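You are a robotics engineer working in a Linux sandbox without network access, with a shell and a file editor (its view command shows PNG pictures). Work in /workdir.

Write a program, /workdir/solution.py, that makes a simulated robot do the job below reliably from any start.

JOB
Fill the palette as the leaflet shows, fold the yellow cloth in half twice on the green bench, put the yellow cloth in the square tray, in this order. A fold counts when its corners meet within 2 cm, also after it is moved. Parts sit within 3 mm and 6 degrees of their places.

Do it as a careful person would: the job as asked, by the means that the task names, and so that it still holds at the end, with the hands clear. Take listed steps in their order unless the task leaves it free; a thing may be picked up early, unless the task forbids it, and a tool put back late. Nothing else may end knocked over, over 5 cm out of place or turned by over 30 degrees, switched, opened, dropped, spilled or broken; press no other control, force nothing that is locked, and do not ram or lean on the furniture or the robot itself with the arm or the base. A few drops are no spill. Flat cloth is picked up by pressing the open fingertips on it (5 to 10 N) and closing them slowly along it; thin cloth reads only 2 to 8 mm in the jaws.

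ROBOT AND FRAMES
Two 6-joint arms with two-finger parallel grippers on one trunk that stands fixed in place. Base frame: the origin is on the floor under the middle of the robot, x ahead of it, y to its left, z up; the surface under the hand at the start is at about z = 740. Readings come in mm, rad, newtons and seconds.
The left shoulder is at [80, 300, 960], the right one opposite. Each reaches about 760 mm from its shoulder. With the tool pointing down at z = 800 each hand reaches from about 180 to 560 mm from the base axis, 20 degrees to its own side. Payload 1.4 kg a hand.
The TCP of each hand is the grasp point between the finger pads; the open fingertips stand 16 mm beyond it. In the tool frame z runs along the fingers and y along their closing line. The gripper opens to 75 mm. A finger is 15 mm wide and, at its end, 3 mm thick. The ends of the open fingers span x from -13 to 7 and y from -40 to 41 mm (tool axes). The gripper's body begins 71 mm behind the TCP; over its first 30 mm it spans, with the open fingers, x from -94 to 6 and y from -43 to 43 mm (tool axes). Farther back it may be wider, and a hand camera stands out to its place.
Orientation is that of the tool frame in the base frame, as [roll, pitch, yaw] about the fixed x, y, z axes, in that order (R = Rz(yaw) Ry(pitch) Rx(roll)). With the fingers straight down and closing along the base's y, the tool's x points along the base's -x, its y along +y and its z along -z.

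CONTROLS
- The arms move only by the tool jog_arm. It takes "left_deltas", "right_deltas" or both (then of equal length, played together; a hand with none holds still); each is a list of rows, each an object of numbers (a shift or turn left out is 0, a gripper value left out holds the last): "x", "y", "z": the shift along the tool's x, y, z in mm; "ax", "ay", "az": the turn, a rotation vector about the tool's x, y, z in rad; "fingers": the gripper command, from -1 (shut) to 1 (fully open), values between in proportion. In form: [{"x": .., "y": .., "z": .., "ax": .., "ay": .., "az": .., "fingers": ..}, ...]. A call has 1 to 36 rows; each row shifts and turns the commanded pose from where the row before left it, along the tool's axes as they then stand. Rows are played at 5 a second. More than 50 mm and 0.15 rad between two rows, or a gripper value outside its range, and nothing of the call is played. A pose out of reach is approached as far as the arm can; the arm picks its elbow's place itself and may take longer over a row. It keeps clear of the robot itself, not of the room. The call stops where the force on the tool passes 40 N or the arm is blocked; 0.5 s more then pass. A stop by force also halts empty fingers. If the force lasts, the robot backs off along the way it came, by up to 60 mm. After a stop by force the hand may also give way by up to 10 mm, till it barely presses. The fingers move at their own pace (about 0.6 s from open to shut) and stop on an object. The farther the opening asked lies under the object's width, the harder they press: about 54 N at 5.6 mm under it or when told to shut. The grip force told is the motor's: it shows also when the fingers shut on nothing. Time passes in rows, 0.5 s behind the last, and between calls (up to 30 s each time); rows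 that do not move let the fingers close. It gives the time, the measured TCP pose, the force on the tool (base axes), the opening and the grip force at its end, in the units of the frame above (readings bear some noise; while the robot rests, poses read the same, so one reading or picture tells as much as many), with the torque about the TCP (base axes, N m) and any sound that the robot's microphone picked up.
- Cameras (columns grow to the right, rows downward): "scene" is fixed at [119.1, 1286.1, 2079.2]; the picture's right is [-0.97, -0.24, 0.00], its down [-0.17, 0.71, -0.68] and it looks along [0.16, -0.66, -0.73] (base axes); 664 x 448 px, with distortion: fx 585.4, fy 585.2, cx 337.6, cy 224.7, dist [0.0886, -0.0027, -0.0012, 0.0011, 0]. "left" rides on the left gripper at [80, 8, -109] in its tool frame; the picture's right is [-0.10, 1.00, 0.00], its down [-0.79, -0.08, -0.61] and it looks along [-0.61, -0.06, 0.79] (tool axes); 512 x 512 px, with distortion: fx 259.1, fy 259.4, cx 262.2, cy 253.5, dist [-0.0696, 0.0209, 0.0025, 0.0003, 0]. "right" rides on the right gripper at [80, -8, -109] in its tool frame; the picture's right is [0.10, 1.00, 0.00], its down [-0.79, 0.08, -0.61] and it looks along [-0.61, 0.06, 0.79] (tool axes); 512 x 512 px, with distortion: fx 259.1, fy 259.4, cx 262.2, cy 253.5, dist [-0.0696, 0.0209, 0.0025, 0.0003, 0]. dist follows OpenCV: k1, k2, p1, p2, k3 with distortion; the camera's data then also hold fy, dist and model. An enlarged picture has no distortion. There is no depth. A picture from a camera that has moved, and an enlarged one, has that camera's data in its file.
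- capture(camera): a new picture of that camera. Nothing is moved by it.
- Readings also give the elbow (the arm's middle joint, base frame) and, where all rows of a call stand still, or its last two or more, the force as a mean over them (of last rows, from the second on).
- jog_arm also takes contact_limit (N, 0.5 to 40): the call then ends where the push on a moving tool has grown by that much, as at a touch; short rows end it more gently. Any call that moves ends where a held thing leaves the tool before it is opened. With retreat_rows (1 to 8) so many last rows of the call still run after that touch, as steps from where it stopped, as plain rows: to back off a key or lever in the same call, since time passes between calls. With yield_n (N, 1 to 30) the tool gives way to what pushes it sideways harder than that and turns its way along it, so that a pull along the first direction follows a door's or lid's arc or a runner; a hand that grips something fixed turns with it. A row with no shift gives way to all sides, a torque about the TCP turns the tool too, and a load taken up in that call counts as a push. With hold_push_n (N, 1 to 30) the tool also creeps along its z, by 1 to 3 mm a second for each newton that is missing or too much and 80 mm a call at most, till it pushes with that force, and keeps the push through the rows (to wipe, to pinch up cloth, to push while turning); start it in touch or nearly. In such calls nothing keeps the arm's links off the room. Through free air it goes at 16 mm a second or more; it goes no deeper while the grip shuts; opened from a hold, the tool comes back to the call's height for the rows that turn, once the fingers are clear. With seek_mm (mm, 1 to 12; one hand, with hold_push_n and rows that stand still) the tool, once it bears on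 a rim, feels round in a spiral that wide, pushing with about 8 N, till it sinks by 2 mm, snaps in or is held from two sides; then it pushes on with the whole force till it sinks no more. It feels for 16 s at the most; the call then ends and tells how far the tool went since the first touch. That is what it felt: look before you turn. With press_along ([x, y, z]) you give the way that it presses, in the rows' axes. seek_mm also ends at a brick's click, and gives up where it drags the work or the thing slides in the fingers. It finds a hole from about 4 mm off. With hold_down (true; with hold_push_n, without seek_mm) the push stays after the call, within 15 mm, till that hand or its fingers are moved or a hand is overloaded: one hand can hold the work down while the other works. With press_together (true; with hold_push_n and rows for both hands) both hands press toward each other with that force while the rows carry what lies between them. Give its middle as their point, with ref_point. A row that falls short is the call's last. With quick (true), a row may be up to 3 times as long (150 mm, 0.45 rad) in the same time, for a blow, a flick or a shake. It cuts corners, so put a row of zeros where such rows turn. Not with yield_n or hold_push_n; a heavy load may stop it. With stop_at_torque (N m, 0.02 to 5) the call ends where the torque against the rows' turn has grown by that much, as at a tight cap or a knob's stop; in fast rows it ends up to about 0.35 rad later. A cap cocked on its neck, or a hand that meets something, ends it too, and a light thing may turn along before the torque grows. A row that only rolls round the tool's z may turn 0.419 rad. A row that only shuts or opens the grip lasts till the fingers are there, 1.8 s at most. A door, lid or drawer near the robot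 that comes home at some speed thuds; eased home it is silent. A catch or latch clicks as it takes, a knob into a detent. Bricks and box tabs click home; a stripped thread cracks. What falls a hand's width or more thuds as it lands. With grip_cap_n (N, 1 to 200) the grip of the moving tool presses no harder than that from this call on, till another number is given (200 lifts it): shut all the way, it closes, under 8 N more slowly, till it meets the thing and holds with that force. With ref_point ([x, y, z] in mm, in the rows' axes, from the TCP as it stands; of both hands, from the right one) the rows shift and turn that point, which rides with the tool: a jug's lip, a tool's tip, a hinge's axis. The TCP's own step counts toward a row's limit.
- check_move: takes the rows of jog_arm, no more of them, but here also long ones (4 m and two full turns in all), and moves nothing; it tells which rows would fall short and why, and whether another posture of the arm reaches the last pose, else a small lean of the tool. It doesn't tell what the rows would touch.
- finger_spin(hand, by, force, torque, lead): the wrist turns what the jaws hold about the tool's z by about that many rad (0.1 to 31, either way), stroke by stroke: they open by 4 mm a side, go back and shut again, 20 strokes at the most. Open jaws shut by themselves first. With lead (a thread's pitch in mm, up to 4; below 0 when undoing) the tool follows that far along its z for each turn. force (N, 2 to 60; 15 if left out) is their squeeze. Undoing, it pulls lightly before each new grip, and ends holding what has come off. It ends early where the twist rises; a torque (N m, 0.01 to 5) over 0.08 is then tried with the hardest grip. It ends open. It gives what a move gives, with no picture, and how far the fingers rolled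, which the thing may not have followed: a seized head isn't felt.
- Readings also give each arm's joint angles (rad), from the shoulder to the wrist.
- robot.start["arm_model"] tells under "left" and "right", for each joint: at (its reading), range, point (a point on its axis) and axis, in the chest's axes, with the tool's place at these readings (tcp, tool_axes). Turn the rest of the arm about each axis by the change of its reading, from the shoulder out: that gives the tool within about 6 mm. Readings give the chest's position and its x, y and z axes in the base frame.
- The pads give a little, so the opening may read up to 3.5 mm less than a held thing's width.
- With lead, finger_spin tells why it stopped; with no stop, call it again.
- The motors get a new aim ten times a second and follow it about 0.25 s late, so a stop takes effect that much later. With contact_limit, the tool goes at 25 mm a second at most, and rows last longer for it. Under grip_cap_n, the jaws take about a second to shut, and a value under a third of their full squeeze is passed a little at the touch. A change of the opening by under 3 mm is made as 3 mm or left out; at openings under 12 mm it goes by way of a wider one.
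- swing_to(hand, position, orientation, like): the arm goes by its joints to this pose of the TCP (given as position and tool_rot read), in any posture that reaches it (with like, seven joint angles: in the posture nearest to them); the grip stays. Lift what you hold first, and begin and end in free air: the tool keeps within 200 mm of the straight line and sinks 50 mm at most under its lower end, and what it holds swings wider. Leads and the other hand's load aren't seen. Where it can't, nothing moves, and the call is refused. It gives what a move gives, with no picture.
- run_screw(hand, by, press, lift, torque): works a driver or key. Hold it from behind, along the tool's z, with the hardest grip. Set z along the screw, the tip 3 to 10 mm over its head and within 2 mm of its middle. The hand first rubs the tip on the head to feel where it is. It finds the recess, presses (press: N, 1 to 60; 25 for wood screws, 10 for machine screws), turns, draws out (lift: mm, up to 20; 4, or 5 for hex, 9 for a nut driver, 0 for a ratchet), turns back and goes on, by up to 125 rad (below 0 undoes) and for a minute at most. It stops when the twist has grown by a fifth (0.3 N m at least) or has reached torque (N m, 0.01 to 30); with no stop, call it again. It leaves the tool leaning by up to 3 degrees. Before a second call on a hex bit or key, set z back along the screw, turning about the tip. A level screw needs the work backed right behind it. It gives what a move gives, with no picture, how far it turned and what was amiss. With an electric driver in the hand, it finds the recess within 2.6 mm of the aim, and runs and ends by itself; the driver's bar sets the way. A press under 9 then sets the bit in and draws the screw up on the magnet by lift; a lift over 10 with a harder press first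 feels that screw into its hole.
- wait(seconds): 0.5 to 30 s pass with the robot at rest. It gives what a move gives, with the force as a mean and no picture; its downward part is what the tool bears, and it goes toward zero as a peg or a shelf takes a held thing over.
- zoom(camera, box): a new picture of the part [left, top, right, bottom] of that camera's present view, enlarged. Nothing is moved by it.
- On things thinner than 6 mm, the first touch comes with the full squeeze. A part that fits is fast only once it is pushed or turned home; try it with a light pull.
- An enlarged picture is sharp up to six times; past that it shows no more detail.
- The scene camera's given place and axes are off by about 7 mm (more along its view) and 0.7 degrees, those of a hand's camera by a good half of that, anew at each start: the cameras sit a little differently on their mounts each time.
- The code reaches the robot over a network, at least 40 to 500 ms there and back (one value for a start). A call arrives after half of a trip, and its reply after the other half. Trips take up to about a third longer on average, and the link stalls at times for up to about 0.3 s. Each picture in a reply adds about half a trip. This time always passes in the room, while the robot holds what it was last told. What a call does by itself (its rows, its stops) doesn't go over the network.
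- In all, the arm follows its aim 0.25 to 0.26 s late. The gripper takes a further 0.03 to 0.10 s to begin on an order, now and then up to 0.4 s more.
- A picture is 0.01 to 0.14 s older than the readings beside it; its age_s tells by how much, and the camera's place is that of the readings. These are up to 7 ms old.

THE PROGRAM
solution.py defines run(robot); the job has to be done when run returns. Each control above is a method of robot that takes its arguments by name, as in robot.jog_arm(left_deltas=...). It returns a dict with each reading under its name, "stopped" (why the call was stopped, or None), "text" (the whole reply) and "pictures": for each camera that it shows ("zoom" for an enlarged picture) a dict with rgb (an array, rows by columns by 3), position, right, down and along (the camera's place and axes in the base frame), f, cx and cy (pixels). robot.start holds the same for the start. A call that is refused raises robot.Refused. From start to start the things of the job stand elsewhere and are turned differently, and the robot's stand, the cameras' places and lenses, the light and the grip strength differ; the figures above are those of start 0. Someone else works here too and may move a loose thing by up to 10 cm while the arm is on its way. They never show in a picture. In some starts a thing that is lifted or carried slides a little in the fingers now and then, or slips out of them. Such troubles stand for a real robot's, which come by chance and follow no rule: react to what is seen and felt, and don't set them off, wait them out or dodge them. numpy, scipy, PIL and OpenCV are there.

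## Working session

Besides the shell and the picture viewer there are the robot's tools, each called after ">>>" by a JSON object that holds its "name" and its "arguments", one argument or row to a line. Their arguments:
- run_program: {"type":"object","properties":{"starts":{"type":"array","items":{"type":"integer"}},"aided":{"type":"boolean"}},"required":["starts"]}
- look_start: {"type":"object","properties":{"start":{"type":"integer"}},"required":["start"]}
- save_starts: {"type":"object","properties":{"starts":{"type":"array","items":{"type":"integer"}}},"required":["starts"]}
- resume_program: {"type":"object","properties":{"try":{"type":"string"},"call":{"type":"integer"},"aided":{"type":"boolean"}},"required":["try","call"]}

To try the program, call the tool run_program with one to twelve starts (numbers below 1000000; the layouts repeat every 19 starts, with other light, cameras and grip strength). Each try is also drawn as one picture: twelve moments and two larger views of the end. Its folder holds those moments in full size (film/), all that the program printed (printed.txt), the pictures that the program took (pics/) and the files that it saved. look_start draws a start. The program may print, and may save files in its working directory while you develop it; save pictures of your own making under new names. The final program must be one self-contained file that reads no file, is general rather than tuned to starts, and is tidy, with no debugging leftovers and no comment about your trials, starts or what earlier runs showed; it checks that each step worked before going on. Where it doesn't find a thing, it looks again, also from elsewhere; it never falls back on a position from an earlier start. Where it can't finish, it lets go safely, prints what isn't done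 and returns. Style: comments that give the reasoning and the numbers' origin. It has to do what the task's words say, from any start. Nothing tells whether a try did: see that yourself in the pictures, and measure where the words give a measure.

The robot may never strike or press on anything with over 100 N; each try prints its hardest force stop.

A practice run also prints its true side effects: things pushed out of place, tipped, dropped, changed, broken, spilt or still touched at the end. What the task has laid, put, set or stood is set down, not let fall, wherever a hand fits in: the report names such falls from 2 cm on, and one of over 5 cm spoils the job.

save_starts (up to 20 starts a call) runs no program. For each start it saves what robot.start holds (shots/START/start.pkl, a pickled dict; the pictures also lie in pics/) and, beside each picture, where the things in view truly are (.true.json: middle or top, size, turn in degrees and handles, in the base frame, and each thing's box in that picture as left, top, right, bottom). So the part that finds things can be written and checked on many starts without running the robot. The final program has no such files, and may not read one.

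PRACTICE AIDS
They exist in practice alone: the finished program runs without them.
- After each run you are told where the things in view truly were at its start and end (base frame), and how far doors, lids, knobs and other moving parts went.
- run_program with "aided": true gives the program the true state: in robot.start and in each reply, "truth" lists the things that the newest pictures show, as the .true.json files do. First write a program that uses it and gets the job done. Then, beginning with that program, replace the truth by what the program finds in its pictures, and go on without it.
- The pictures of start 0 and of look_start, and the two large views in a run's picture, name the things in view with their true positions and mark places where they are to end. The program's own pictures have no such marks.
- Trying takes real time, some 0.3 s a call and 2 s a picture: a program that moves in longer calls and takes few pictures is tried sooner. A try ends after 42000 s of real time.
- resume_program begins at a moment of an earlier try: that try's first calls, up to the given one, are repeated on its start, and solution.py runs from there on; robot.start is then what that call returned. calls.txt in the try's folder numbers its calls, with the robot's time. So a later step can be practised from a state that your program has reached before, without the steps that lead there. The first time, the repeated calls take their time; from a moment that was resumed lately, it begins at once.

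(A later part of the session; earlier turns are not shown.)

```bash
cd /workdir && cat src/70_fold.py
```

```text
# ------------------------------------------------------------------ spreading and folding the cloth

PRESS = 7.0   # N, within the 5 to 10 that flat cloth needs
BEYOND = 6.0  # the outer finger stands on the bench this far beyond the cloth, and ploughs its rim into the jaws
ASIDE = 25.0  # an edge is held this far from its corner
FLAP = {"left": 26.0, "right": 24.0}  # so much cloth lies ahead of the jaws once it has unrolled from them
STAGGER = 4.0  # the top layer is laid this far to the left, for in the second fold it has the shorter way
BITE = 36.0   # the jaws' opening at a rim
ONE_LAYER = 2.85  # a loop of one layer reads 1.6 to 2.8 mm in the jaws
RIGHTMOST = 30.0  # with the cloth's middle at this y, the upright left hand just reaches its right edge
PARTINGS = np.array([level(angle) for angle in np.pi / 2 + 0.15 * np.arange(-8, 9)])
# More lean toward the other hand, and lean away from the robot.
EASINGS = sorted(((lean, out) for lean in np.arange(-5, 8) / 10 for out in np.arange(10) / 10), key=lambda easing: abs(easing[0]) + easing[1])


def extents(arm, T):
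    """How far a hand, its wrist and its shoulder reach toward the other arm's side, for each of the PARTINGS."""
    wrist = apply(arm.read_of(T), -WRIST_TO_TCP)
    along = arm.side * np.vstack([apply(T, hand_points(42)), wrist, arm.base]) @ PARTINGS.T
    along[-2:] -= 75  # with a gap of 35 mm, the wrists stay 10 mm farther apart than the robot demands
    return -along.min(0)


class Hold:
    """Where the fingertips are to stand at an end of the cloth, and along which heading the jaws close there."""

    def __init__(self, end, turn):
        """At a flat corner they plough the edge that leaves its diagonal at `turn`; anything else they take from both sides."""
        self.end = end
        self.lean = self.floor = None  # the hand's lean, and the fingertips' height as read on the bench
        if end.flat:
            self.opening, self.aside, self.across, self.along = BITE, ASIDE, heading(end.inward) - turn, level(heading(end.inward) + turn)
        else:
            self.opening, self.aside, self.across, self.along = 44.0, 13.0, heading(end.inward) + np.pi / 2, end.inward
        self.tips = end.point + self.along * self.aside + level(self.across) * (self.opening / 2 - BEYOND) * end.flat

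    def moved_by(self, view):
        """How far from its place a picture from close by shows the end; None if it isn't there."""
        end = self.end
        last = outermost(view, end.point + UP * end.height, -end.inward, 32)
        if last is not None and not end.flat:
            places = yellow_near(view, last, 36) - last
            aside = places[places @ end.inward < 17] @ level(self.across)
            last = last + level(self.across) * (aside.min() + aside.max()) / 2
            self.opening = np.clip(np.ptp(aside) + 14, 34, 56)
        return None if last is None else at_height(last - end.point, 0)


class Folder:
    """Spreads the cloth between palette and tray, folds it twice and lays it in the tray."""

    def __init__(self, rig, palette):
        self.rig, self.palette, self.chance = rig, palette, np.random.default_rng(0)
        self.bench = self.cloth = None
        self.tray = self.tray_home = self.tray_aside = None
        self.place = None    # the middle of the spread cloth
        self.spot = None     # where to look for the cloth
        self.hem = None      # the x of the folded cloth's near edge
        self.line = None     # the y midway between the hands that hold it
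        self.holds = {}
        self.used = []       # places where the jaws have just let go of the cloth
        self.missed = []     # and where they found nothing to take
        self.far_next = False
        self.folded = False  # well or not
        self.rounds = 0      # of spreading, since the last fold
        self.tries = [0, 0]  # at the first fold and at the second
        self.gap = None      # between the corners, as seen in the tray

    # ---- making room

    def look_round(self):
        self.bench = survey(self.rig, self.palette)
        self.tray = find_tray(self.bench.views)
        note('tray', self.tray[:3, 3], round(heading(self.tray[:3, 0]), 2), 'true', TRUTH['square tray']['centre'], TRUTH['square tray']['yaw'], 'log', len(LOG))  #dev

    def move_tray(self, goal, within, turn):
        """Slides the tray till it is seen to stand near a pose, for it may swivel in the jaws; tells whether it had to."""
        for slides in range(5):
            miss = inverse(goal) @ self.tray
            left_over = wrap(4 * heading(miss[:3, 0])) / 4
            if norm(miss[:3, 3]) < within and abs(left_over) < turn:
                return slides > 0
            self.rig.move(self.rig.left, above(self.rig.left), parked(self.rig.left))
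            note('slide to', goal[:3, 3], round(heading(goal[:3, 0]), 2))  #dev
            try:
                slide_tray(self.rig, self.bench, self.tray, pose(goal[:3, 3], rot_z(-left_over) @ self.tray[:3, :3]))
            except Disturbed:
                note('TROUBLE slide', traceback.format_exc()[-200:])  #dev
                self.put_down()
            self.look_round()
        raise Disturbed("the tray doesn't go where it is wanted")

    def plan_room(self):
        """Chooses where the cloth is to lie, and where the tray is to stand meanwhile, to the right of it."""
        self.look_round()
        bench, points = self.bench, Bench.grid.points(BENCH)
        x, y = points[..., 0], points[..., 1]
        self.hem = max(bench.near + 35, 285)  # nearer than that, a hand's camera meets the robot
        board = ndimage.binary_opening(bench.wood & (self.out_from_tray(points) > 25) & (bench.to_cloth > 12), iterations=4)
        by_palette, by_board = (y[thing & (x > 240) & (x < self.hem + SIDE) & (y > 0)].min(initial=400) - SIDE / 2 - 10 for thing in (bench.palette, board))
        # Each hand has to reach the other one's side of the cloth; for that, its edge may lie on the thin board.
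        middle = min(by_palette, max(by_board, RIGHTMOST), 65)
        # Where the leaflet stands close, the open cloth has to lie nearer than the folded one.
        far = bench.far[abs(y[:, 0] - middle) < SIDE / 2].min()
        self.spot = self.place = np.array([np.clip(far - SIDE - 10, max(bench.near + 35, 245), self.hem) + SIDE / 2, middle, BENCH])
        # The tray's middle stays 50 mm from the bench's end, which pictures show up to 15 mm too far out.
        aside = max(bench.right_end + 65, min(middle - SIDE / 2 - 75 - TRAY_HALF, self.tray[1, 3]))
        self.tray_home, self.tray_aside = self.tray, pose([self.hem + 86, aside, TRAY_FLOOR])
        note('room', self.place, 'end', round(bench.right_end))  #dev

    def out_from_tray(self, points):
        """How far points lie outside the tray's walls."""
        return np.abs(apply(inverse(self.tray), points)[..., :2]).max(-1) - TRAY_HALF

    # ---- taking hold

    def ways_to(self, arm, hold):
        """The poses, each with its cost, in which the fingers come down on a hold beside the palette and the tray."""
        ways = []
        for turn in (0, 0.2, -0.2) if hold.end.flat else (0, 0.3, -0.3, 0.6, -0.6, 0.9, -0.9):
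            for cost, T in stances(self.bench, arm, hold.tips, hold.across + turn):
                fingers = apply(T, finger_points(hold.opening))
                on_palette = within(*apply(inverse(self.palette), fingers).T[:2], np.add(PALETTE_HALF, 3))
                on_wall = abs(self.out_from_tray(fingers) + TRAY_WALL / 2) < 8
                if not (on_palette | on_wall).any():
                    ways.append((cost + 0.9 * abs(turn), T))
        return ways

    def grips_for(self, holds):
        """The cheapest stances ({arm: pose}) for holds ({arm: Hold}) that leave a gap between the hands, or None."""
        arms, costs, poses = self.rig.arms, [], []
        tips = [holds[arm].tips if arm in holds else tips_of(arm.pose) for arm in arms]
        for arm in arms:
            # Each hand has to face the other one, or the edge between them twists.
            line = unit(tips[1] - tips[0]) * arm.side
            ways = [(cost, T) for cost, T in self.ways_to(arm, holds[arm]) if level(yaw_of(T)) @ line > -0.2] if arm in holds else [(0, arm.pose)]
            costs.append([cost for cost, _ in ways])
            poses.append([T for _, T in ways])
        if not all(poses):
            return None
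        reach = [np.array([extents(arm, T) for T in each]) for arm, each in zip(arms, poses)]
        cost = np.add.outer(*costs)
        cost[(reach[0][:, None] + reach[1][None]).min(2) > -35] = np.inf
        best = np.unravel_index(cost.argmin(), cost.shape)
        return {arm: each[index] for arm, each, index in zip(arms, poses, best) if arm in holds} if cost[best] < np.inf else None

    def is_fresh(self, point):
        return all(norm(point - other) > 25 for other in self.missed)

    def pairs(self):
        """Pairs of ends, the likeliest neighbouring corners first: (holds, 1 if the cloth lies on the robot's side of them, else -1)."""
        cloth, pairs = self.cloth, []
        ends = [end for end in cloth.ends() if self.is_fresh(end.point)]
        for left, right in ((a, b) for a in ends for b in ends if a.point[1] > b.point[1] + 60):
            line = right.point - left.point
            beyond = np.mean((cloth.points - left.point) @ np.cross(UP, line) > 0)
            # Neighbours are at most a side apart, and have most of the cloth on one side of their line.
            cost = 3.5 * max(0, min(beyond, 1 - beyond) - 0.2) + 4 * (norm(line) > SIDE + 25) - norm(line) / 180
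            cost += 1.2 * max(0, abs(heading(line) + np.pi / 2) - 0.4)
            # A pleat or twist that was held only falls out when the cloth hangs from its other ends.
            cost += sum(0.9 * any(norm(end.point - point) < 70 for point in self.used) - end.merit for end in (left, right))
            cost += 0.2 * min(self.rounds, 3) * self.chance.normal()  # the same choice might lead to the same heap again
            way = 1 if beyond < 0.5 else -1
            # Laid down away from the robot, the cloth turns its untouched corners to the hands.
            pairs.append((cost - 0.25 * way, {self.rig.left: Hold(left, way * np.pi / 4), self.rig.right: Hold(right, -way * np.pi / 4)}, way))
        return [pair[1:] for pair in sorted(pairs, key=lambda pair: pair[0])]

    def catch(self, arm, T, hold):
        """Pinches an end of the cloth, after a close look at it, till the jaws hold it."""
        rig = self.rig
        self.missed.append(hold.end.point)
        for _ in range(3):
            rig.move(arm, above(arm, BENCH + 40, T), opening=hold.opening)
            moved = hold.moved_by(rig.look(arm, hold.end.point, 140))
            note('  sight', arm.name, hold.end.flat, hold.end.point, moved, 'true', min(own() - hold.end.point, key=norm), 'log', len(LOG) - 1)  #dev
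            if moved is None:
                raise Disturbed("the cloth isn't where it was")
            hold.tips, hold.end.point = hold.tips + moved, hold.end.point + moved
            T = (self.grips_for({arm: hold}) or {arm: eased(arm, shifted(T, moved))})[arm]
            if norm(rot_vector(T[:3, :3].T @ arm.pose[:3, :3])) > 0.2:
                rig.move(arm, above(arm, BENCH + 40, T))
            pinch(rig, arm, T, hold.opening, PRESS)
            slid, w0 = tips_of(arm.pose) - tips_of(T), arm.width  #dev
            hold.floor, hold.aside = tips_of(arm.pose)[2], (tips_of(arm.pose) - hold.end.point) @ hold.along
            rig.play({arm: [above(arm, BENCH + 22, arm.pose)]}, step=10)
            note('  pinch', arm.name, 'slid', slid, 'w', w0, arm.width, 'lean', round(np.arccos(-T[2, 2]), 2), 'yaw', round(yaw_of(T) / DEG), 'held', min(apply(inverse(arm.pose), own()), key=norm))  #dev
            if arm.width > 1.2:
                hold.lean = np.arcsin(T[:3, 2] @ level(yaw_of(T)))
                self.holds[arm] = hold
                self.missed.pop()
                return
            rig.fingers([arm], 30, 2)
            rig.move(arm, above(arm, BENCH + 40, arm.pose), step=15)
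            hold.tips, hold.opening = hold.tips + (level(hold.across) if hold.end.flat else hold.end.inward) * 3, hold.opening + 6
        raise Disturbed("the jaws don't catch the cloth")

    def take(self, holds):
        """Brings the hands in from their own sides and takes the holds, the doubtful one first; tells whether they get at them."""
        grips = self.grips_for(holds)
        if grips is None:
            return False
        note('TAKE', [(a.name, bool(h.end.flat), round(float(h.end.merit), 1), int(norm(own() - h.end.point).argmin()), round(norm(own() - h.end.point).min())) for a, h in holds.items()])  #dev
        wide = {arm: arm.within_reach(shifted(T, [0, arm.side * 50, 110])) for arm, T in grips.items()}
        self.rig.move_both({arm: [above(arm), wide[arm], above(arm, BENCH + 70, T)] for arm, T in grips.items()}, opening=40)
        for arm in sorted(grips, key=lambda arm: holds[arm].end.flat):
            self.catch(arm, grips[arm], holds[arm])
        return True

    def let_go(self, arms, opening=30):
        self.rig.fingers(arms, opening, 2)
        self.rig.move_both({arm: [above(arm, tips_of(arm.pose)[2] + 45, arm.pose)] for arm in arms}, step=20)

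    def put_down(self):
        """After a mishap: lowers what the hands still hold onto the middle of the bench, and lets go of it."""
        rig = self.rig
        holding = [arm for arm in rig.arms if arm.opening == 0 and arm.width > 0.3 and tips_of(arm.pose)[2] > BENCH + 60]
        if holding:
            half = np.clip(self.span() / 2, 120, 135) if len(holding) == 2 else 0
            if len(holding) == 1:
                rig.fingers([rig.other(holding[0])], 30, 2)
                step_aside(rig, rig.other(holding[0]), 150)
            rig.play({arm: [arm.within_reach(leaning(arm, self.place + [x, arm.side * half, up], -arm.side * (np.pi / 2 if half else 0), 0.03))
                            for x, up in ((-100, 240), (60, 25))] for arm in holding}, step=30)
        rig.fingers(rig.arms, 30, 2)
        for arm in sorted(rig.arms, key=lambda arm: -tips_of(arm.pose)[2]):
            step_aside(rig, arm, 50)

    def span(self):
        return norm(tips_of(self.rig.left.pose) - tips_of(self.rig.right.pose))

    def offset(self):
        """How far the middle of the held edge lies to the left of the point midway between the hands."""
        return sum(arm.side * hold.aside for arm, hold in self.holds.items()) / 2

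    def holding(self, arm, tips, along=0.0):
        """A hand's pose with the cloth between it and the other one; the held edge is square to the heading `along`."""
        for more, out in EASINGS:
            T = on_tips(tips, rot_y(-out) @ hand_down(along - arm.side * np.pi / 2, max(self.holds[arm].lean, 0.1) + more))
            if self.bench.allows(arm, T, BENCH + 38, 0.05, 0) and extents(arm, T)[len(PARTINGS) // 2] + arm.side * self.line < -17:
< truncated lines 242-476 >
...f.rig, self.rig.left
        way = unit(start - end)
        far = np.cross(way, UP)
        rig.move(rig.right, above(rig.right), parked(rig.right))
        for site in np.linspace(start - way * 54, end + way * 54, 3):
            rig.move(arm, *[self.sideways(arm, site + far * 38 + UP * up, way) for up in (50, 22)], opening=JAW)
            rig.play({arm: [self.sideways(arm, site + far * 28 + UP * up, way) for up in (0, 24)]}, step=8)
        rig.move(arm, above(arm, BENCH + 70))

    # ---- checking a fold, and undoing it

    def gap_at(self, arm):
        """How far apart the corners lie that ought to meet at the folded cloth's near corner on a hand's side.

        One picture is taken from outside and one from above. A kink or a stain may pass for a rim in one, so the better counts.
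        """
        rig, gaps = self.rig, []
        way, far = self.cloth.axes()
        corner, outward = self.cloth.frame()[3 if arm is rig.left else 0], unit(way * arm.side - far)
        other = rig.other(arm)
        rig.move(other, above(other, BENCH + 130, shifted(other.goal, [0, other.side * max(0, 330 - other.side * other.goal[1, 3]), 0])))
        for lean in (0.28, 0.0):
            poses = (above(arm, BENCH + 55, camera_on(arm, hand_down(heading(-outward) + turn, lean), corner, 190, (0, -0.35)))
                     for turn in (0, 0.3, -0.3, 0.6, -0.6, 0.9, -0.9))
            T = next((T for T in poses if self.bench.allows(arm, T, BENCH + 45, 0.04)), None)
            if T is None:
                continue
            rig.move(arm, T, opening=JAW)
            view = rig.look(arm, corner, 170)
            points = stacked_corners(view, corner, outward)
            if points is not None:
                ray = unit(points[0] - view.pose[:3, 3])
                points = points - np.outer(points @ ray, ray)  # a picture doesn't tell how far away they are
                gaps.append(norm(points[:, None] - points).max())
        note('  GAP', arm.name, np.round(gaps), 'log', len(LOG) - 1); DEV_GAP(gaps)  #dev
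        return min(gaps, default=np.inf)

    def open_up(self):
        """Turns the top layer back from the near left corner: first the second fold's, then the first one's.

        That leaves the hem's corners free, for the next try to begin with.
        """
        rig, arm, frame = self.rig, self.rig.left, self.cloth.frame()
        twice = frame[3, 1] - frame[0, 1] < 0.75 * SIDE
        rig.move(rig.right, parked(rig.right))
        site = self.take_top(arm, frame[3], np.pi / 2 if twice else 0.0, 2 * ONE_LAYER - 0.5 if twice else ONE_LAYER + 0.5)
        self.folded = twice
        way = np.array([0, -245.0, 0] if twice else [min(240, self.place[0] + SIDE / 2 - 10 - site[0]), -15, 0])
        self.trail(arm, *[(site + share * way, up) for share, up in ((0.2, 95), (0.53, 105), (0.82, 60), (1, 14))])

    # ---- the second fold, and the tray

    def sideways(self, arm, tips, way, pitch=0.0, lean=0.0):
        """A hand's pose with the jaws closing along `way`, and pitched toward it; more, or leant outward, where the reach needs it."""
        for more, out in EASINGS:
            T = pitched(on_tips(tips, hand_down(heading(way) - np.pi / 2, lean + out)), way, pitch + arm.side * more)
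            if more >= 0 and self.bench.allows(arm, T, BENCH + 33, 0.05, 24):
                return T
        raise Disturbed("a point is out of reach")

    def ploughing(self, arm, rim, way, opening, lean):
        """The level stance from which a hand ploughs a rim; it is turned, and at last leant, where the reach needs it."""
        for more, turn in sorted(((more, turn) for more in np.arange(14) / 20 for turn in np.arange(-5, 5) / 10), key=lambda each: each[0] + 0.4 * abs(each[1])):
            closing = level(heading(way) + turn)
            T = on_tips(rim + closing * (opening / 2 - BEYOND - 4 * abs(turn)), hand_down(heading(closing) - np.pi / 2, lean + more))
            stroke = [pitched(shifted(T, closing * go + UP * up), -closing, tilt) for go, up, tilt in ((0, -8, 0.05), (0, 14, 0.05), (opening / 3, 0, 0.17))]
            if all(self.bench.allows(arm, each, BENCH + 10, 0.03, opening) for each in stroke):
                return T
        raise Disturbed("the cloth's rim is out of reach")

    def plough(self, arm, corner, along, way, least, lean=0.0):
        """Takes all layers at the cloth's right edge, `along` it from a corner, till the jaws read `least`; `way` points into the cloth.

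        Gives the corner's place, on the flat cloth, from the line that the jaws hold.
        """
        rig = self.rig
        for opening in BITE + np.array([0, 4, 8]):
            rig.move(arm, above(arm, BENCH + 45, self.ploughing(arm, corner + along, way, opening, lean)), opening=opening)
            view = rig.look(arm, corner + along, 200)
            # Far from the corner, only the rim counts.
            corner = outermost(view, corner, -unit(way + unit(along)), 65) if norm(along) < 50 else corner
            rim = None if corner is None else outermost(view, corner + along, -way, 40, 8)
            if rim is None:
                raise Disturbed("the cloth isn't where it was")
            corner = at_height(corner, BENCH)
            corner = corner + way * ((rim - corner) @ way)
            note('  rim', arm.name, 'corner', corner, 'log', len(LOG) - 1); before = own()  #dev
            T = self.ploughing(arm, corner + along, way, opening, lean)
            # The cloth stays with the inner finger from where that comes down.
            down = pinch(rig, arm, T, opening, PRESS + 2, level(yaw_of(T) + np.pi / 2), 2.0, 2.0)
            held = at_height(corner - tips_of(down) - down[:3, 1] * opening / 2, 0)
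            note('  PLOUGH', arm.name, opening, 'w', arm.width, 'down', tips_of(down) - tips_of(T), 'slid', tips_of(arm.pose) - tips_of(down), 'lean', round(np.arccos(-T[2, 2]), 2), round(yaw_of(T), 2), (own() - before)[IDX].astype(int).tolist(), 'corner', held[:2], 'held', DEV_HELD(arm))  #dev
            rig.play({arm: [above(arm, tips_of(arm.pose)[2] + 14, arm.pose)]}, step=10)
            if arm.width > least:
                return held
            self.let_go([arm])
        raise Disturbed("the jaws don't catch the cloth")

    def sight_corner(self, arm, guess, way, onward, reach):
        """Where a corner of the cloth would lie if it were flat, from its two edges; these run back from it against `way` and along `onward`."""
        view = self.rig.look(arm, guess + (onward - way) * 20, 230)
        tip = outermost(view, guess, unit(way - onward), reach)
        if tip is None:
            return None
        edges = [outermost(view, tip + along * 40, out, 35, 6) for along, out in ((-way, -onward), (onward, way))]
        note('   sight', arm.name, 'tip', tip, 'edges', edges, 'true', min(own(), key=lambda p: norm(p - tip) + p[2]), 'log', len(LOG) - 1)  #dev
        hem, side = (tip if edge is None else edge for edge in edges)
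        return at_height(hem + way * ((side - hem) @ way), BENCH)

    def fold_again(self):
        """Turns the right half of the doubled cloth over onto the left half, like a page.

        The left hand takes the two corners: it can end with its fingers pointing back along the
        page, which then slides out of them without a bend. The right hand takes the first fold's end.
        """
        rig, frame = self.rig, self.cloth.frame()
        left, right = rig.arms
        way, far = self.cloth.axes()
        TAG[0] = 'fold2'  #dev
        lower = frame[3] - way * 12  # outlines show too large, and the plough drags the cloth a little
        draw_back(rig)
        rig.move_both({left: [self.sideways(left, frame[0] + way * 60 + far * 30 + UP * 110, way)],
                       right: [self.sideways(right, frame[1] - way * 130 + UP * 110, way, 0, -0.3)]}, opening=40)
        corner = self.plough(left, frame[0], far * 26, way, 2.35)
        self.tries[1] += 1
        starts = {left: at_height(tips_of(left.pose), BENCH)}
        rig.move(left, self.sideways(left, starts[left] + way * 8 + UP * 28, way, 0.15), step=12)
        report('  lifted'); note('   held', DEV_HELD(left)); rig.look(left, starts[left] + corner * 0.6, 130)  #dev
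        # Pitched to the left, this hand makes room for the other one. It draws the fold's end along a little.
        rig.move(left, self.sideways(left, starts[left] + way * 30 + UP * 34, way, 0.68, 0.1), step=12)
        self.plough(right, frame[1] + (way - far) * 20, -far * 20, way, 1.2, -0.2)
        # The edge between the hands has 15 to 20 mm of slack. Pulled taut, it would fling them apart when one lets go.
        starts[right] = at_height(tips_of(right.pose), BENCH) + far * 15
        span = (starts[right] - tips_of(left.pose)) @ far
        # From the lower corners to each hand, once the page lies flat; 11 mm of it unroll from the left jaws.
        holds = {left: way * (corner @ way + 11) - far * (corner @ far + 1)}
        holds[right] = far * (holds[left] @ far + span) - way * 42
        # How each hand is pitched and leant, at the start and at the end.
        turns = {left: np.array([(0.68, 0.1), (0.8, 0.0)]), right: np.array([(-0.55, -0.2), (-0.7, 0.1)])}

        def over(short, up):
            """The hands' poses `short` of where the cloth in their jaws would end on the lower corners."""
            share = 1 - short / (SIDE - 64)
            return {arm: self.sideways(arm, start + share * (lower + holds[arm] - start) + UP * max(up, 26 * (arm is right)), way,
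                                       *turns[arm][0] + share * (turns[arm][1] - turns[arm][0])) for arm, start in starts.items()}

        def go(*stations, step=22):
            rig.move_both({arm: [over(*station)[arm] for station in stations] for arm in rig.arms}, step=step)
            if min(left.width, right.width) < 1:
                raise Disturbed("the cloth slipped out of a hand")

        go((210, 60), step=15)
        report('  up'); note('   held', DEV_HELD(left), 'span', round(span))  #dev
        # The fold rolls only one way, so the page stays slack till the lower corners have been seen.
        go((170, 88), (130, 96), (95, 88), (70, 80), (50, 62), (34, 46))
        seen = self.sight_corner(left, lower, way, far, 40)
        report('  close'); note('   lower', lower, 'seen', seen, 'holds', holds[left][:2], 'held', DEV_HELD(left))  #dev
        lower = lower if seen is None or norm(seen - lower) > 30 else seen
        go((14, 26), (0, 14), step=12)
        rig.settle({left: over(0, 14)[left]}, 2.5, 1)
        report('  over'); note('   tips', [tips_of(arm.pose) for arm in rig.arms], 'off', [tips_of(arm.pose) - tips_of(over(0, 14)[arm]) for arm in rig.arms]); rig.look(left, lower, 180)  #dev
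        # The hind finger stands while the jaws open, and the fold's end unrolls ahead of it.
        T = right.within_reach(shifted(right.pose, right.pose[:3, 1] * 8))
        right.aim = right.read
        rig.move(right, T, step=8, opening=22)
        rig.move(right, right.within_reach(shifted(T, UP * 45 - way * 15)), right.within_reach(shifted(T, UP * 90 - way * 110)), step=20)
        report('  right off')  #dev
        left.aim = left.read
        T = shifted(left.pose, -left.pose[:3, 1] * 7)
        rig.move(left, T, step=7, opening=17)
        rig.move(left, shifted(T, way * 34 + UP * 12), shifted(T, way * 50 + UP * 50), step=10)
        self.spot = lower + (far - way) * SIDE / 4
        report('FOLD2'); rig.look(left, lower, 180)  #dev

    def put_in_tray(self):
        """Brings the tray up to the folded cloth, and draws the cloth over the wall by the middle of its last fold.

        The hand is pitched toward the cloth. That rolls the fold up into a stiff rod, which takes all layers along alike.
        """
        rig, arm, frame = self.rig, self.rig.left, self.cloth.frame()
        way, far = self.cloth.axes()
        TAG[0] = 'tray'  #dev
        middle = (frame[0] + frame[1]) / 2
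        goal = pose(at_height(middle - way * (TRAY_HALF + 32), TRAY_FLOOR), rot_z(heading(far)))
        goal[0, 3] = max(goal[0, 3], self.bench.near + TRAY_HALF - 15)
        self.move_tray(goal, 14, 0.1)
        rig.move_both({rig.right: [parked(rig.right)], arm: [self.sideways(arm, middle + way * 30 + UP * 110, way)]}, opening=40)
        self.plough(arm, frame[0], far * 70, way, 2.0)
        start = at_height(tips_of(arm.pose), BENCH)
        # The cloth trails 135 mm behind the jaws, in a tray that is 208 mm wide inside.
        inside = at_height(self.tray[:3, 3] - way * 56 - start + far * ((start - middle) @ far), 0)
        self.spot = self.tray[:3, 3]
        rig.move(arm, *[self.sideways(arm, start + share * inside + UP * up, way, 0.8) for share, up in
                        ((-0.03, 24), (0.03, 42), (0.12, 58), (0.45, 58), (0.8, 50), (0.92, 40), (1, 24))], step=16)
        self.let_go([arm], 26)
        report('TRAY')  #dev

    # ---- the steps

    def advance(self, stalled):
        """Looks at the cloth and does what comes next; tells whether it lies well folded in the tray."""
        rig = self.rig
        TAG[0] = 'look'  #dev
        cloth = self.cloth = see_cloth(rig, self.spot)
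        DEV_SEEN(self)  #dev
        self.holds, self.spot = {}, cloth.middle
        in_tray, sound = self.out_from_tray(cloth.middle) < 0, self.folded and not stalled
        # The job allows 20 mm, and the pictures err by some. Every try leaves kinks, so the next is less and less likely to be better.
        first, second = 29 + 3 * self.tries[0], 20 + 2 * self.tries[1]
        if sound and in_tray:
            TAG[0] = 'intray'  #dev
            self.gap = self.gap_at(rig.left)
            if self.out_from_tray(cloth.frame()).max() < 12 and self.gap < second + 2:
                return True
        elif sound and cloth.lies_as(SIDE / 2, SIDE / 2):
            TAG[0] = 'stack'  #dev
            if self.gap_at(rig.left) < second:
                return self.put_in_tray()
        elif sound and cloth.lies_as(SIDE, SIDE / 2):
            TAG[0] = 'check1'  #dev
            if all(self.gap_at(arm) < first for arm in rig.arms):
                return self.fold_again()
        TAG[0] = 'open' if self.folded else 'round%d' % self.rounds  #dev
        self.folded &= not in_tray
        if self.move_tray(self.tray_aside, 22, 0.14):
            self.spot = self.tray[:3, 3] if in_tray else self.spot
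        elif in_tray or stalled:
            self.fetch()
        elif self.folded:
            self.open_up()
        else:
            self.spread()

    def fold_into_tray(self):
        mishaps = 0  # in a row
        self.plan_room()
        for _ in range(45):
            try:
                if self.advance(mishaps % 4 == 3):
                    return
                mishaps = 0
            except Disturbed as error:
                trouble(error)  #dev
                mishaps += 1
                self.put_down()
        raise GiveUp("the cloth's corners don't come to meet")
```

```bash
cd /workdir && sed -n 240,480p src/70_fold.py
```

```text
            T = on_tips(tips, rot_y(-out) @ hand_down(along - arm.side * np.pi / 2, max(self.holds[arm].lean, 0.1) + more))
            if self.bench.allows(arm, T, BENCH + 38, 0.05, 0) and extents(arm, T)[len(PARTINGS) // 2] + arm.side * self.line < -17:
                return T
        raise Disturbed("the cloth's place is out of reach")

    def carry(self, half, *stations, step=25, **options):
        """Both hands go through stations (x, height over the bench), `half` to each side of the line."""
        self.rig.move_both({arm: [self.holding(arm, np.array([x, self.line + arm.side * half, BENCH + up])) for x, up in stations]
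                            for arm in self.rig.arms}, step=step, loaded=True, **options)
        if min(arm.width for arm in self.rig.arms) < 0.3:
            raise Disturbed("the cloth slipped out of a hand")

    def hang(self, x):
        """Lifts the cloth clear of the bench and draws its held edge out; gives half the distance between the hands."""
        rig, holds = self.rig, self.holds.values()
        self.line, self.spot, self.missed = self.place[1] - self.offset(), self.place, []
        # Between two flat corners the edge's length is known, and it needn't be pulled taut.
        most = SIDE / 2 + (3 - np.mean([hold.aside for hold in holds])) * all(hold.end.flat for hold in holds)
        half = np.clip(self.span() / 2 - 8, 80, most)
        middle = np.mean([tips_of(arm.pose) for arm in rig.arms], axis=0)
        rig.move_both({arm: [above(arm, BENCH + 70, arm.pose)] for arm in rig.arms}, step=25)
        self.carry(half, (np.clip(middle[0], 330, 430), 190), (x, SIDE + 5), step=35)
        return self.stretch(half, most, x)

    def stretch(self, half, most, x):
        """Takes the hands apart till the cloth between them is taut, or till half of their distance is `most`."""
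        # The joints give about 1.5 mm a newton, so hands that stay 5 mm behind pull with some 3 N.
        while half - self.span() / 2 < 5.5 and half < most:
            step = min(13, most - half)
            half += step
            self.line -= step * (half > SIDE / 2)  # more than a side is drawn out away from the palette
            self.carry(half, (x, SIDE + 5))
        report('  hang'); note('  half', round(self.span() / 2), round(most), [round(h.aside) for h in self.holds.values()])  #dev
        return min(half, self.span() / 2 + 1)

    # ---- spreading

    def swing(self, half, hem, way, *stations):
        """Swings the hanging cloth down away from the robot (way 1) or toward it, so that it trails out flat behind x = hem."""
        self.carry(half, (hem - way * 30, 310), step=35)
        self.rig.wait(0.5)
        # A hem that touches down steeply or slowly may roll under.
        self.carry(half, *[(hem + way * along, up) for along, up in ((60, 275), *stations)], step=45, quick=True)

    def lay_out(self, half, way):
        """Lays all of the hanging cloth down, and lets go; a far hem is kept within easy reach."""
        hem = self.place[0] - SIDE / 2 if way > 0 else min(self.place[0] + SIDE / 2, 565)
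        self.swing(half, hem, way, (190, 150), (250, 65))
        self.carry(half, (hem + way * 280, 30), step=30)
        report('  laid')  #dev
        self.used = [tips_of(arm.pose) for arm in self.rig.arms]
        self.let_go(self.rig.arms)

    def peel(self, arm, length):
        """Draws the held near corner up and outward, till the edge that showed as `length` has unrolled; takes its other corner."""
        rig, other, start = self.rig, self.rig.other(arm), at_height(tips_of(arm.pose), BENCH)
        out = np.clip(2 * (SIDE - length) - 55, 50, 170)  # a fold rolls half as far as its upper layer goes

        def draw(*stations):
            rig.move(arm, *[arm.within_reach(on_tips(start + [x, arm.side * y, up], hand_down(-arm.side * 1.27, lean)))
                            for x, y, up, lean in stations], step=25)

        draw((10, 0, 70, 0.15))
        for out in (out, min(out + 50, 195)):
            # The last step lets the end of the edge sink back onto the bench.
            draw((35, out, 185, 0.3), (35, out + 40, 115, 0.35))
            guess = at_height(tips_of(arm.pose), BENCH) - [45, arm.side * 200, 0]
            rig.move(other, leaning(other, guess + [50, other.side * 60, 130], 0.0), opening=JAW)
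            tips = [tip for tip in tips_in(rig.look(other, guess, 280)) if norm(tip.point - guess) < 110 and tip.inward @ level(arm.side * np.pi / 4) > 0.5]
            report('  peeled'); note('   guess', guess, [(tip.point, round(tip.doubt, 1)) for tip in tips], 'log', len(LOG) - 1); scene_at(rig, guess + [120, 0, 0], 550)  #dev
            tip = min(tips, key=lambda tip: tip.doubt, default=None)
            # An edge that hangs out in full ends 205 to 235 mm from the hand.
            if tip and (tip.doubt < 1.2 or norm(tip.point - tips_of(arm.pose)) > 205):
                break
        if tip:
            # The holding hand leans away, to make room for the other one.
            rig.move(arm, arm.within_reach(on_tips(tips_of(arm.pose), hand_down(-arm.side * 1.27, 0.6))), step=25)
        if tip is None or not self.take({other: Hold(End(at_height(tip.point, BENCH), tip.inward, 1, tip.doubt < 1.2), arm.side * np.pi / 4)}):
            raise Disturbed("no second corner comes out of the cloth")

    def take_edge(self):
        """If the cloth lies about open, takes its near edge or else its far one by the corners; gives the way to lay it, or None."""
        rig, frame = self.rig, self.cloth.frame()
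        if self.cloth.area < 0.58 * SIDE ** 2:
            return None

        def corners_at(*points):
            corners = {arm: self.cloth.corner_near(point, 55) for arm, point in zip(rig.arms, points)}
            corners = {arm: corner for arm, corner in corners.items() if corner and corner.doubt < 3 and self.is_fresh(corner.point)}
            return corners, corners[rig.right].point - corners[rig.left].point if len(corners) == 2 else unit(points[1] - points[0]) * 250

        def hold(arm, corner, inward, way):
            return Hold(End(corner.point, inward, 1, True, corner.height), way * arm.side * np.pi / 4)

        def take_both(corners, line, way):
            return self.take({arm: hold(arm, corner, level(heading(line) - way * (np.pi / 2 - arm.side * np.pi / 4)), way) for arm, corner in corners.items()})

        (near, line), (far, far_line) = corners_at(frame[3], frame[0]), corners_at(frame[2], frame[1])
        if abs(norm(line) - SIDE) < 20 and take_both(near, line, -1):
            return -1
        # Hung from its far corners, the cloth drops what is turned under at its near ones. The two means take turns.
        self.far_next = not self.far_next
        if self.far_next and norm(far_line) > 255 and take_both(far, far_line, 1):
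            return 1
        # One side is rolled under or pleated. The end of that fold looks like a corner, but stands higher and grips thicker.
        for arm in sorted(near, key=lambda arm: near[arm].height + 2 * near[arm].doubt):
            rig.move(rig.other(arm), above(rig.other(arm)), parked(rig.other(arm)))
            if self.take({arm: hold(arm, near[arm], near[arm].inward, -1)}):
                if arm.width < ONE_LAYER:
                    self.peel(arm, norm(line))
                    return -1
                self.let_go([arm])
        return None

    def spread(self):
        """Hangs the cloth up by two ends. If they are clean corners it is folded, else laid out."""
        self.rounds += 1
        way = self.take_edge() or next((way for holds, way in self.pairs()[:8] if self.take(holds)), None)
        if way is None:
            return self.fetch()
        clean = way < 0 and all(hold.end.flat and arm.width < ONE_LAYER for arm, hold in self.holds.items())
        x = self.hem if clean else self.place[0] - 100 * way
        half = self.hang(x)
        # An edge that falls short of its length has a pleat in one of the grips.
        if clean and half + np.mean([hold.aside for hold in self.holds.values()]) > SIDE / 2 - 10 and self.fold_once(half):
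            return
        # Opposite corners are laid more than a side apart, so that they aren't taken together again.
        self.lay_out(self.stretch(half, SIDE / 2 + 14, x), way)

    def take_top(self, arm, near, across, thickest):
        """Pinches the upper layers a little inside the outline, near a place; too many of them are let go again at first."""
        rig, cloth = self.rig, self.cloth
        depth = depth_inside(cloth.mask, cloth.grid.cell)[cloth.mask]
        for inside, opening, force, most in ((32, 32, 6, thickest), (42, 40, 8, thickest), (27, 32, 5, thickest), (48, 50, 9, JAW)):
            site = min(cloth.points[depth > min(inside, depth.max() - 5)], key=lambda point: norm(point - near))
            site = at_height(site, TRAY_FLOOR if self.out_from_tray(site) < 0 else BENCH)
            T = stance(self.bench, arm, site, across)
            if T is None:
                continue
            rig.move(arm, above(arm, BENCH + 80), above(arm, BENCH + 80, T), opening=opening)
            pinch(rig, arm, T, opening, force)
            rig.play({arm: [above(arm, BENCH + 35, arm.pose)]}, step=12)
            note('  TOP', site, 'w', arm.width, 'held', np.round(sorted(apply(inverse(arm.pose), own()), key=norm)).tolist(), 'log', len(LOG) - 1)  #dev
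            if 1.2 < arm.width < most:
                return site
            self.let_go([arm])
        raise Disturbed("the jaws don't catch the cloth")

    def trail(self, arm, *stations):
        """One hand takes the cloth that it holds through stations (place, height over the bench), and lets go of it."""
        yaw = yaw_of(arm.pose)
        self.rig.move(arm, *[leaning(arm, at_height(place, BENCH + up), yaw) for place, up in stations], step=35)
        self.used, self.missed, self.spot = [], [], self.place
        self.let_go([arm])
        report('   trailed'); scene_at(self.rig, self.place + [-50, 0, 60], 600)  #dev

    def fetch(self):
        """Lifts the cloth out of the tray, or from where two hands can't get at it, and lays it down across its place."""
        rig, place = self.rig, self.place
        arm = rig.left if self.cloth.middle[1] > place[1] - 60 else rig.right
        side = np.array([0, arm.side, 0])
        self.folded = False
        rig.move(rig.other(arm), above(rig.other(arm)), parked(rig.other(arm)))
        site = self.take_top(arm, self.cloth.frame()[3], np.pi / 2, JAW)
        self.trail(arm, (site, 200), (place - side * 50 - [70, 0, 0], 380), (place - [50, 0, 0], 250), (place + side * 120, 30))

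    # ---- the first fold

    def sight_hem(self, guesses, reach):
        """The hem's corners ({arm: point}); None if one isn't there."""
        inward = unit(np.subtract(*guesses.values()))
        corners = {arm: self.sight_corner(arm, guess, inward * arm.side, np.cross(inward, UP), reach) for arm, guess in guesses.items()}
        return None if any(corner is None for corner in corners.values()) else corners

    def over_hem(self, corners, half, *stations, step=20):
        """Both hands take their corners through stations (how far these are short of the hem's corners, height over the bench)."""
        left, right = self.rig.arms
        along = heading(corners[left] - corners[right]) - np.pi / 2
        middle = (corners[left] + corners[right]) / 2
        paths = {arm: [self.holding(arm, at_height(middle, hold.floor) + rot_z(along) @ [short + FLAP[arm.name], arm.side * half - self.offset() + STAGGER, up], along)
                       for short, up in stations] for arm, hold in self.holds.items()}
        self.rig.move_both(paths, step=step)
        return {arm: path[-1] for arm, path in paths.items()}

    def lay_hem(self, half):
        """Lays the lower half of the hanging cloth away from the robot, and comes back over it; gives the hem's corners or None."""
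        arms, hem = self.rig.arms, self.hem
        self.swing(half, hem, 1, (160, 155))
        self.carry(half, (hem + 215, 100), (hem + 185, 112), (hem + 148, 110), step=24)
        report('  back')  #dev
        corners = self.sight_hem({arm: np.array([hem + 5, self.place[1] + arm.side * SIDE / 2, BENCH]) for arm in arms}, 60)
        if corners is None:
            return None
        line = corners[arms[0]] - corners[arms[1]]
        if abs(norm(line) - SIDE) > 18 or abs(line[0]) > 55:
            note('  bad hem', line)  #dev
            return None
        # Cloth doesn't slide on cloth, so the fold has to roll to its place while the upper half is still in the air.
        self.over_hem(corners, half, (60, 98), (40, 74))
        report('  near')  #dev
        return self.sight_hem(corners, 36) or corners

    def let_unroll(self, poses, way):
        """Lets go of borders with the fingers pointing ahead, so that their loops open before their rims touch down."""
        rig = self.rig
        poses = {arm: pitched(T, -way, 0.6) for arm, T in poses.items()}
        rig.move_both({arm: [T] for arm, T in poses.items()}, step=12)
        rig.settle(poses, 2, 2)
        report('  over'); note('   tips', [tips_of(arm.pose) for arm in rig.arms], 'floor', [round(self.holds[a].floor) for a in rig.arms])  #dev
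        # The hind finger stands while the jaws open.
        poses = {arm: shifted(T, T[:3, 1] * np.sign(T[:3, 1] @ way) * 18) for arm, T in poses.items()}
        rig.move_both({arm: [T] for arm, T in poses.items()}, step=18, opening=40)
        rig.move_both({arm: [shifted(T, -T[:3, 2] * 30), above(arm, BENCH + 65, shifted(T, -T[:3, 2] * 30))] for arm, T in poses.items()}, step=15)

    def fold_once(self, half):
        """Lays the lower half of the hanging cloth on the bench and the upper half onto it; tells whether it could."""
        rig = self.rig
        TAG[0] = 'fold1'  #dev
        for _ in range(2):
            corners = self.lay_hem(half)
            if corners:
                break
            self.carry(half, (self.hem + 140, 200), (self.hem + 20, SIDE + 20), step=35)
            rig.wait(1.0)
        else:
            return False
        self.let_unroll(self.over_hem(corners, half, (20, 44), (9, 25), (0, 8), step=14), np.cross(UP, unit(corners[rig.left] - corners[rig.right])))
        report('DROPPED')  #dev
        self.folded, self.rounds, self.spot = True, 0, at_height([self.hem + 75, self.place[1]], BENCH)
        self.tries[0] += 1
        self.pat_border(corners[rig.left], corners[rig.right])
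        report('FOLD1')  #dev
        return True

    def pat_border(self, start, end):
        """Presses down the ridge that is left behind the top layer's border; the open fingers do two places at once."""
        rig, arm = self.rig, self.rig.left
        way = unit(start - end)
        far = np.cross(way, UP)
        rig.move(rig.right, above(rig.right), parked(rig.right))
        for site in np.linspace(start - way * 54, end + way * 54, 3):
```

```bash
cd /workdir && cat src/35_bench.py
```

```text
# ------------------------------------------------------------------ the bench

# Under white light the bench has a hue of 85 to 110 degrees and a saturation near 0.18; board
# and tray have 30 to 35 and 0.4 to 0.55, the cloth 37 to 50 (60 in a glare) and 0.6 or more.
TIPS = np.array([1.0, 0.0, 16.0])  # the middle of the fingertips' ends, in tool axes


def hue_and_saturation(colour):
    hsv = cv2.cvtColor(np.asarray(colour, np.float32).reshape(-1, 1, 3), cv2.COLOR_RGB2HSV).reshape(np.shape(colour))
    return hsv[..., 0], hsv[..., 1]


def materials(view):
    """Masks of the bench's green, of wood and of the cloth's yellow."""
    hue, saturation = hue_and_saturation(blur(view.colour, 0.7))
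    clear = view.clear_of_hand()
    green = (hue > 62) & (hue < 135) & (saturation > 0.085) & (saturation < 0.32)
    yellow = (hue < 64) & (saturation > np.interp(hue, [33, 38, 50], [1.0, 0.55, 0.38]))
    wood = (hue > 27) & (hue < 42) & (saturation > 0.25) & (saturation < 0.66) & ~yellow
    return green & clear, wood & clear, yellow & clear


def depth_inside(mask, cell):
    """How far (mm) each cell of a mask lies from its edge."""
    return cv2.distanceTransform(mask.astype(np.uint8), cv2.DIST_L2, cv2.DIST_MASK_PRECISE) * cell


def largest_part(mask):
    labels, count = ndimage.label(mask)
    return labels == np.bincount(labels.ravel(), minlength=2)[1:].argmax() + 1


def on_tips(point, R):
    """The TCP pose that puts the fingertips at a point."""
    return pose(point - R @ TIPS, R)


def tips_of(T):
    return apply(T, TIPS)


class Bench:
    """Maps of the bench, from pictures that both hands take from high above it."""

    grid = Grid((100, -600), (860, 760), 3.0)

    def __init__(self, views, palette):
        self.views, grid = views, self.grid
        votes = np.zeros((5,) + grid.shape)
        for view in views:
            green, wood, yellow = materials(view)
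            # At half a pan's height, a cell is free air if bench or board shows behind it.
            for index, (mask, height) in enumerate([(green, 0), (wood, 9), (yellow, 5), (green | wood, 14), (view.clear_of_hand(), 14)]):
                votes[index] += view.from_above(mask, grid, BENCH + height)
        green, self.wood, yellow, free = votes[:4] > 0.5 * np.maximum(votes[4], 1)
        self.bare = ndimage.binary_opening(votes[0] > 0.5, iterations=2)
        self.cloth = largest_part(ndimage.binary_opening(yellow, iterations=2))
        self.to_cloth = depth_inside(~self.cloth, grid.cell)
        points = grid.points(PALETTE_TOP)
        local = apply(inverse(palette), points)
        self.palette = within(local[..., 0], local[..., 1], np.add(PALETTE_HALF, 4))
        x, y = points[..., 0], points[..., 1]
        self.near = np.percentile(np.where(green, x, np.inf).min(1)[green.any(1)], 30)
        self.right_end = np.percentile(np.where(green, y, np.inf).min(0)[green.any(0)], 30)
        # All else that stands there is either large, as the leaflet and the shelves are, or may be a pan.
        standing = ~free & ~self.palette & (self.to_cloth > 6)
        solid = depth_inside(depth_inside(~standing, grid.cell) < 7, grid.cell) > 40
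        self.large = depth_inside(~solid, grid.cell) < 36
        self.small = standing & ~self.large & (x > self.near)
        self.far = ndimage.minimum_filter1d(np.where(self.large & (x > 450), x, x.max()).min(1), 11)

    def has_room(self, points):
        """Whether points are clear of what stands at the back; the leaflet leans back by 0.73 mm a mm."""
        far = np.interp(points[:, 1], self.grid.low[1] + np.arange(len(self.far)) * self.grid.cell, self.far)
        return np.all(points[:, 0] < far + 0.6 * (points[:, 2] - BENCH))

    def allows(self, arm, T, floor=BENCH + 30, margin=0.05, opening=JAW):
        """Whether the arm reaches T, with the hand's body above `floor` and all of the hand in free room."""
        body = apply(T, hand_points(opening)[4:])
        return body[:, 2].min() > floor and hand_is_clear(arm, T, BENCH - 25, margin, opening) and self.has_room(body)


def survey(rig, palette):
    """Looks over the whole bench with both hands, near to far, and parks them."""
    views = []
    rig.move_both({arm: [above(arm)] for arm in rig.arms}, opening=JAW)
    for x, z, lean in ((250, 1020, 0.0), (380, 1000, 0.15), (460, 1020, 0.42)):
        rig.move_both({arm: [pose([x, y, z], hand_down(0, lean))] for arm, y in zip(rig.arms, (330, -180))})
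        views += [rig.look(arm) for arm in rig.arms]
    rig.move(rig.right, parked(rig.right))
    return Bench(views, palette)


def above(arm, height=BENCH + 130, T=None):
    """A pose, or the present one, raised till the fingertips are at a height; far out it also draws back."""
    low = arm.goal if T is None else T
    T = shifted(low, UP * max(0, height - tips_of(low)[2]))
    while arm.slack(T) < 0.02 and norm(T[:2, 3] - arm.base[:2]) > 300:
        T = shifted(T, -5 * level(heading(T[:3, 3] - arm.base)))
    return T if arm.slack(T) >= 0 else arm.within_reach(low)


def draw_back(rig):
    """Raises both hands, and takes those that are near the middle out toward their own sides."""
    rig.move_both({arm: [above(arm, BENCH + 100)] for arm in rig.arms})
    rig.move_both({arm: [above(arm, BENCH + 130, shifted(arm.goal, [0, arm.side * max(0, 200 - arm.side * arm.goal[1, 3]), 0]))] for arm in rig.arms})


def step_aside(rig, arm, by):
    """After a mishap: lifts a hand off what it is at and takes it toward its own side, as far as it gets."""
    arm.aim = arm.read
    for shift in ([0, arm.side * 8, 45], [0, arm.side * by, 30]):
        rig.play({arm: [arm.within_reach(shifted(arm.pose, shift))]}, step=25)


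def hover(rig, bench, arm, point, distance, turn=0.0):
    """Brings a hand's camera to look at a point from as steeply above as it gets; tells whether it could."""
    outward = heading(point - arm.base)
    for lean in np.arange(0, 0.9, 0.08):
        for yaw in (turn, turn + 0.9, turn - 0.9, 1.7, -1.7):
            T = camera_on(arm, hand_down(outward + yaw, lean, outward), point, distance, (0, -0.55))
            if tips_of(T)[2] > BENCH + 70 and bench.allows(arm, T, BENCH + 90, 0.08):
                rig.move(arm, above(arm, min(tips_of(T)[2], BENCH + 100)), T)
                return True
    return False


def leaning(arm, tips, yaw, margin=0.08):
    """The fingertips at a point, the hand turned to `yaw` and leant outward no more than the reach needs."""
    for lean in np.arange(0, 1.5, 0.05):
        T = on_tips(tips, hand_down(yaw, lean, heading(tips - arm.base)))
        if arm.slack(T) > margin:
            return T
    raise Disturbed("a point is out of reach")


def yaw_of(T):
    return heading(np.cross(T[:3, 1], UP))


def stances(bench, arm, tips, across):
    """The poses with the fingertips on a point and the jaws closing along a heading, each with its cost."""
    for yaw in (across - np.pi / 2, across + np.pi / 2):
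        for lean in np.arange(-0.49, 0.71, 0.07):
            T = on_tips(tips, hand_down(yaw, lean))
            if bench.allows(arm, T, BENCH + 25, 0.07) and arm.slack(shifted(T, UP * 35)) > 0.02:
                yield abs(lean) + 0.2 * abs(arm.joints(T)[5]), T


def stance(bench, arm, tips, across):
    return min(stances(bench, arm, tips, across), key=lambda each: each[0], default=(0, None))[1]


def eased(arm, T):
    """A stance, leant about its closing line till the arm has room to press and to lift there."""
    for lean in sorted(np.arange(-6, 7) * 0.05, key=abs):
        leant = on_tips(tips_of(T), T[:3, :3] @ rot_y(lean))
        if min(arm.slack(shifted(leant, UP * up)) for up in (-5, 25)) > 0.04:
            return leant
    raise Disturbed("a point is out of reach")


def pitched(T, way, angle):
    """A pose turned about its fingertips, so that the hand leans toward a level direction."""
    return on_tips(tips_of(T), rot(np.cross(UP, way) * angle) @ T[:3, :3])


def tilt_for(step, opening):
    """The tilt at which one fingertip stands `step` mm lower than the other; by 0.17 rad the cloth is caught."""
    return min(np.arctan2(step, opening + 3), 0.17)


def bearing(arm, T, force):
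    """The pose to command, so that the soft joints hold the hand at T while its fingertips bear on something with a force."""
    q = arm.motors_for(T)
    levers = np.array([tips_of(arm.forward(q + turn)) - tips_of(arm.forward(q)) for turn in np.eye(6) * 1e-4]) / 1e-4
    return arm.true_of(arm.forward(q + levers @ force / 1000 / STIFFNESS))


def pinch(rig, arm, T, opening, force, way=None, step=0.0, lead=None):
    """Presses the open fingertips on cloth from close above, and shuts them slowly along it.

    A level hand takes only the top layer. To take all layers at a rim that is `step` mm thick, the
    outer finger is kept that much lower, on the bench, and ploughs `way` toward the inner one.
    """
    way = level(heading(T[:3, 1])) if way is None else way
    T = pitched(T, -way, tilt_for(step, opening))
    rig.move(arm, shifted(T, UP * 10), step=20, opening=opening)
    rig.settle({arm: shifted(T, UP * 10)}, 1.5, 3)
    rig.play({arm: [shifted(T, -UP * 2)]}, step=6)
    # A command that only goes down would also push the hand some 20 mm away from its shoulder.
    push = 0 * UP if lead is None else way * lead - UP * force * 0.85
    if lead is not None:
        rig.play({arm: [bearing(arm, T, push)]}, step=6, loaded=True)
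    down, forward, axis = np.array([-UP, way * (step > 0), np.cross(way, UP)]) @ T[:3, :3]

    def press(widths, turns):
        rows = [row(forward * go / 2, axis * turn, width) for width, turn, go in zip(widths, turns, -np.diff(widths, prepend=widths[0]))]
        return rig.send({arm: rows}, hold_push_n=force, press_along=down.tolist(), ref_point=TIPS.tolist())

    press([opening] * (7 if lead is None else 4), [0] * 7)  # the soft joints take two seconds to build up the push, and tilt the hand as they do
    down_at = arm.pose
    for _ in range(3):
        widths = [opening, *np.linspace(opening, 0, int(opening / 4) + 1), 0]  # the jaws mangle steps under 3 mm
        tilt = np.arcsin(arm.pose[2, 1] * np.sign(arm.pose[:3, 1] @ way))
        stopped = press(widths, np.diff([tilt] + [tilt_for(step, width) for width in widths]))
        # The robot takes a ridge that shifts in the jaws for a thing that it has lost, and stops.
        if "left the tool" not in (stopped or ""):
            break
        opening = arm.width
    arm.opening, arm.aim = 0, arm.read_of(bearing(arm, arm.pose, push))
    return down_at


def draw_cloth_aside(rig, bench, height):
    """Takes the cloth where it is widest, and draws it to a bare place away from the pans."""
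    grid, points = bench.grid, bench.grid.points(BENCH)
    middle = points[np.unravel_index(depth_inside(bench.cloth, grid.cell).argmax(), grid.shape)]
    taken = depth_inside(bench.bare | (bench.to_cloth < 12), grid.cell) < 12
    # A hidden pan most likely lies under the cloth's side that is toward the palette.
    cost = 2.0 * taken + (bench.to_cloth < 35) * np.clip(0.3 + (points[..., 1] - middle[1]) / 100, 0, 1.5)
    moves = []
    for by in (length * level(angle) for length in (70, 100, 130) for angle in np.arange(0, 2 * np.pi, 0.25)):
        for arm in rig.arms:
            if norm((middle + by - arm.base)[:2]) < 540 and 270 < (middle + by)[0] < 510:
                moves.append((grid.sample(cost, points[bench.cloth] + by).mean() + norm(middle - arm.base) / 5000, arm, by))
    _, arm, by = min(moves, key=lambda move: move[0], default=(0, None, None))
    T = arm and stance(bench, arm, middle, heading(cv2.PCACompute(points[bench.cloth], None)[1][0]) + np.pi / 2)
    if T is None:
        raise Disturbed("the hand can't get at the cloth")
    note('aside', arm.name, middle, by)  #dev
    rig.move(rig.other(arm), above(rig.other(arm)), parked(rig.other(arm)))
    rig.move(arm, above(arm), above(arm, BENCH + 90, T), opening=55)
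    pinch(rig, arm, T, 55, 5.0)
    rig.play({arm: [leaning(arm, middle + share * by + UP * z, yaw_of(T)) for share, z in ((0, height), (1, height), (1, 12))]}, step=25)
    rig.fingers([arm], 55)
    rig.move(arm, above(arm), parked(arm))
```

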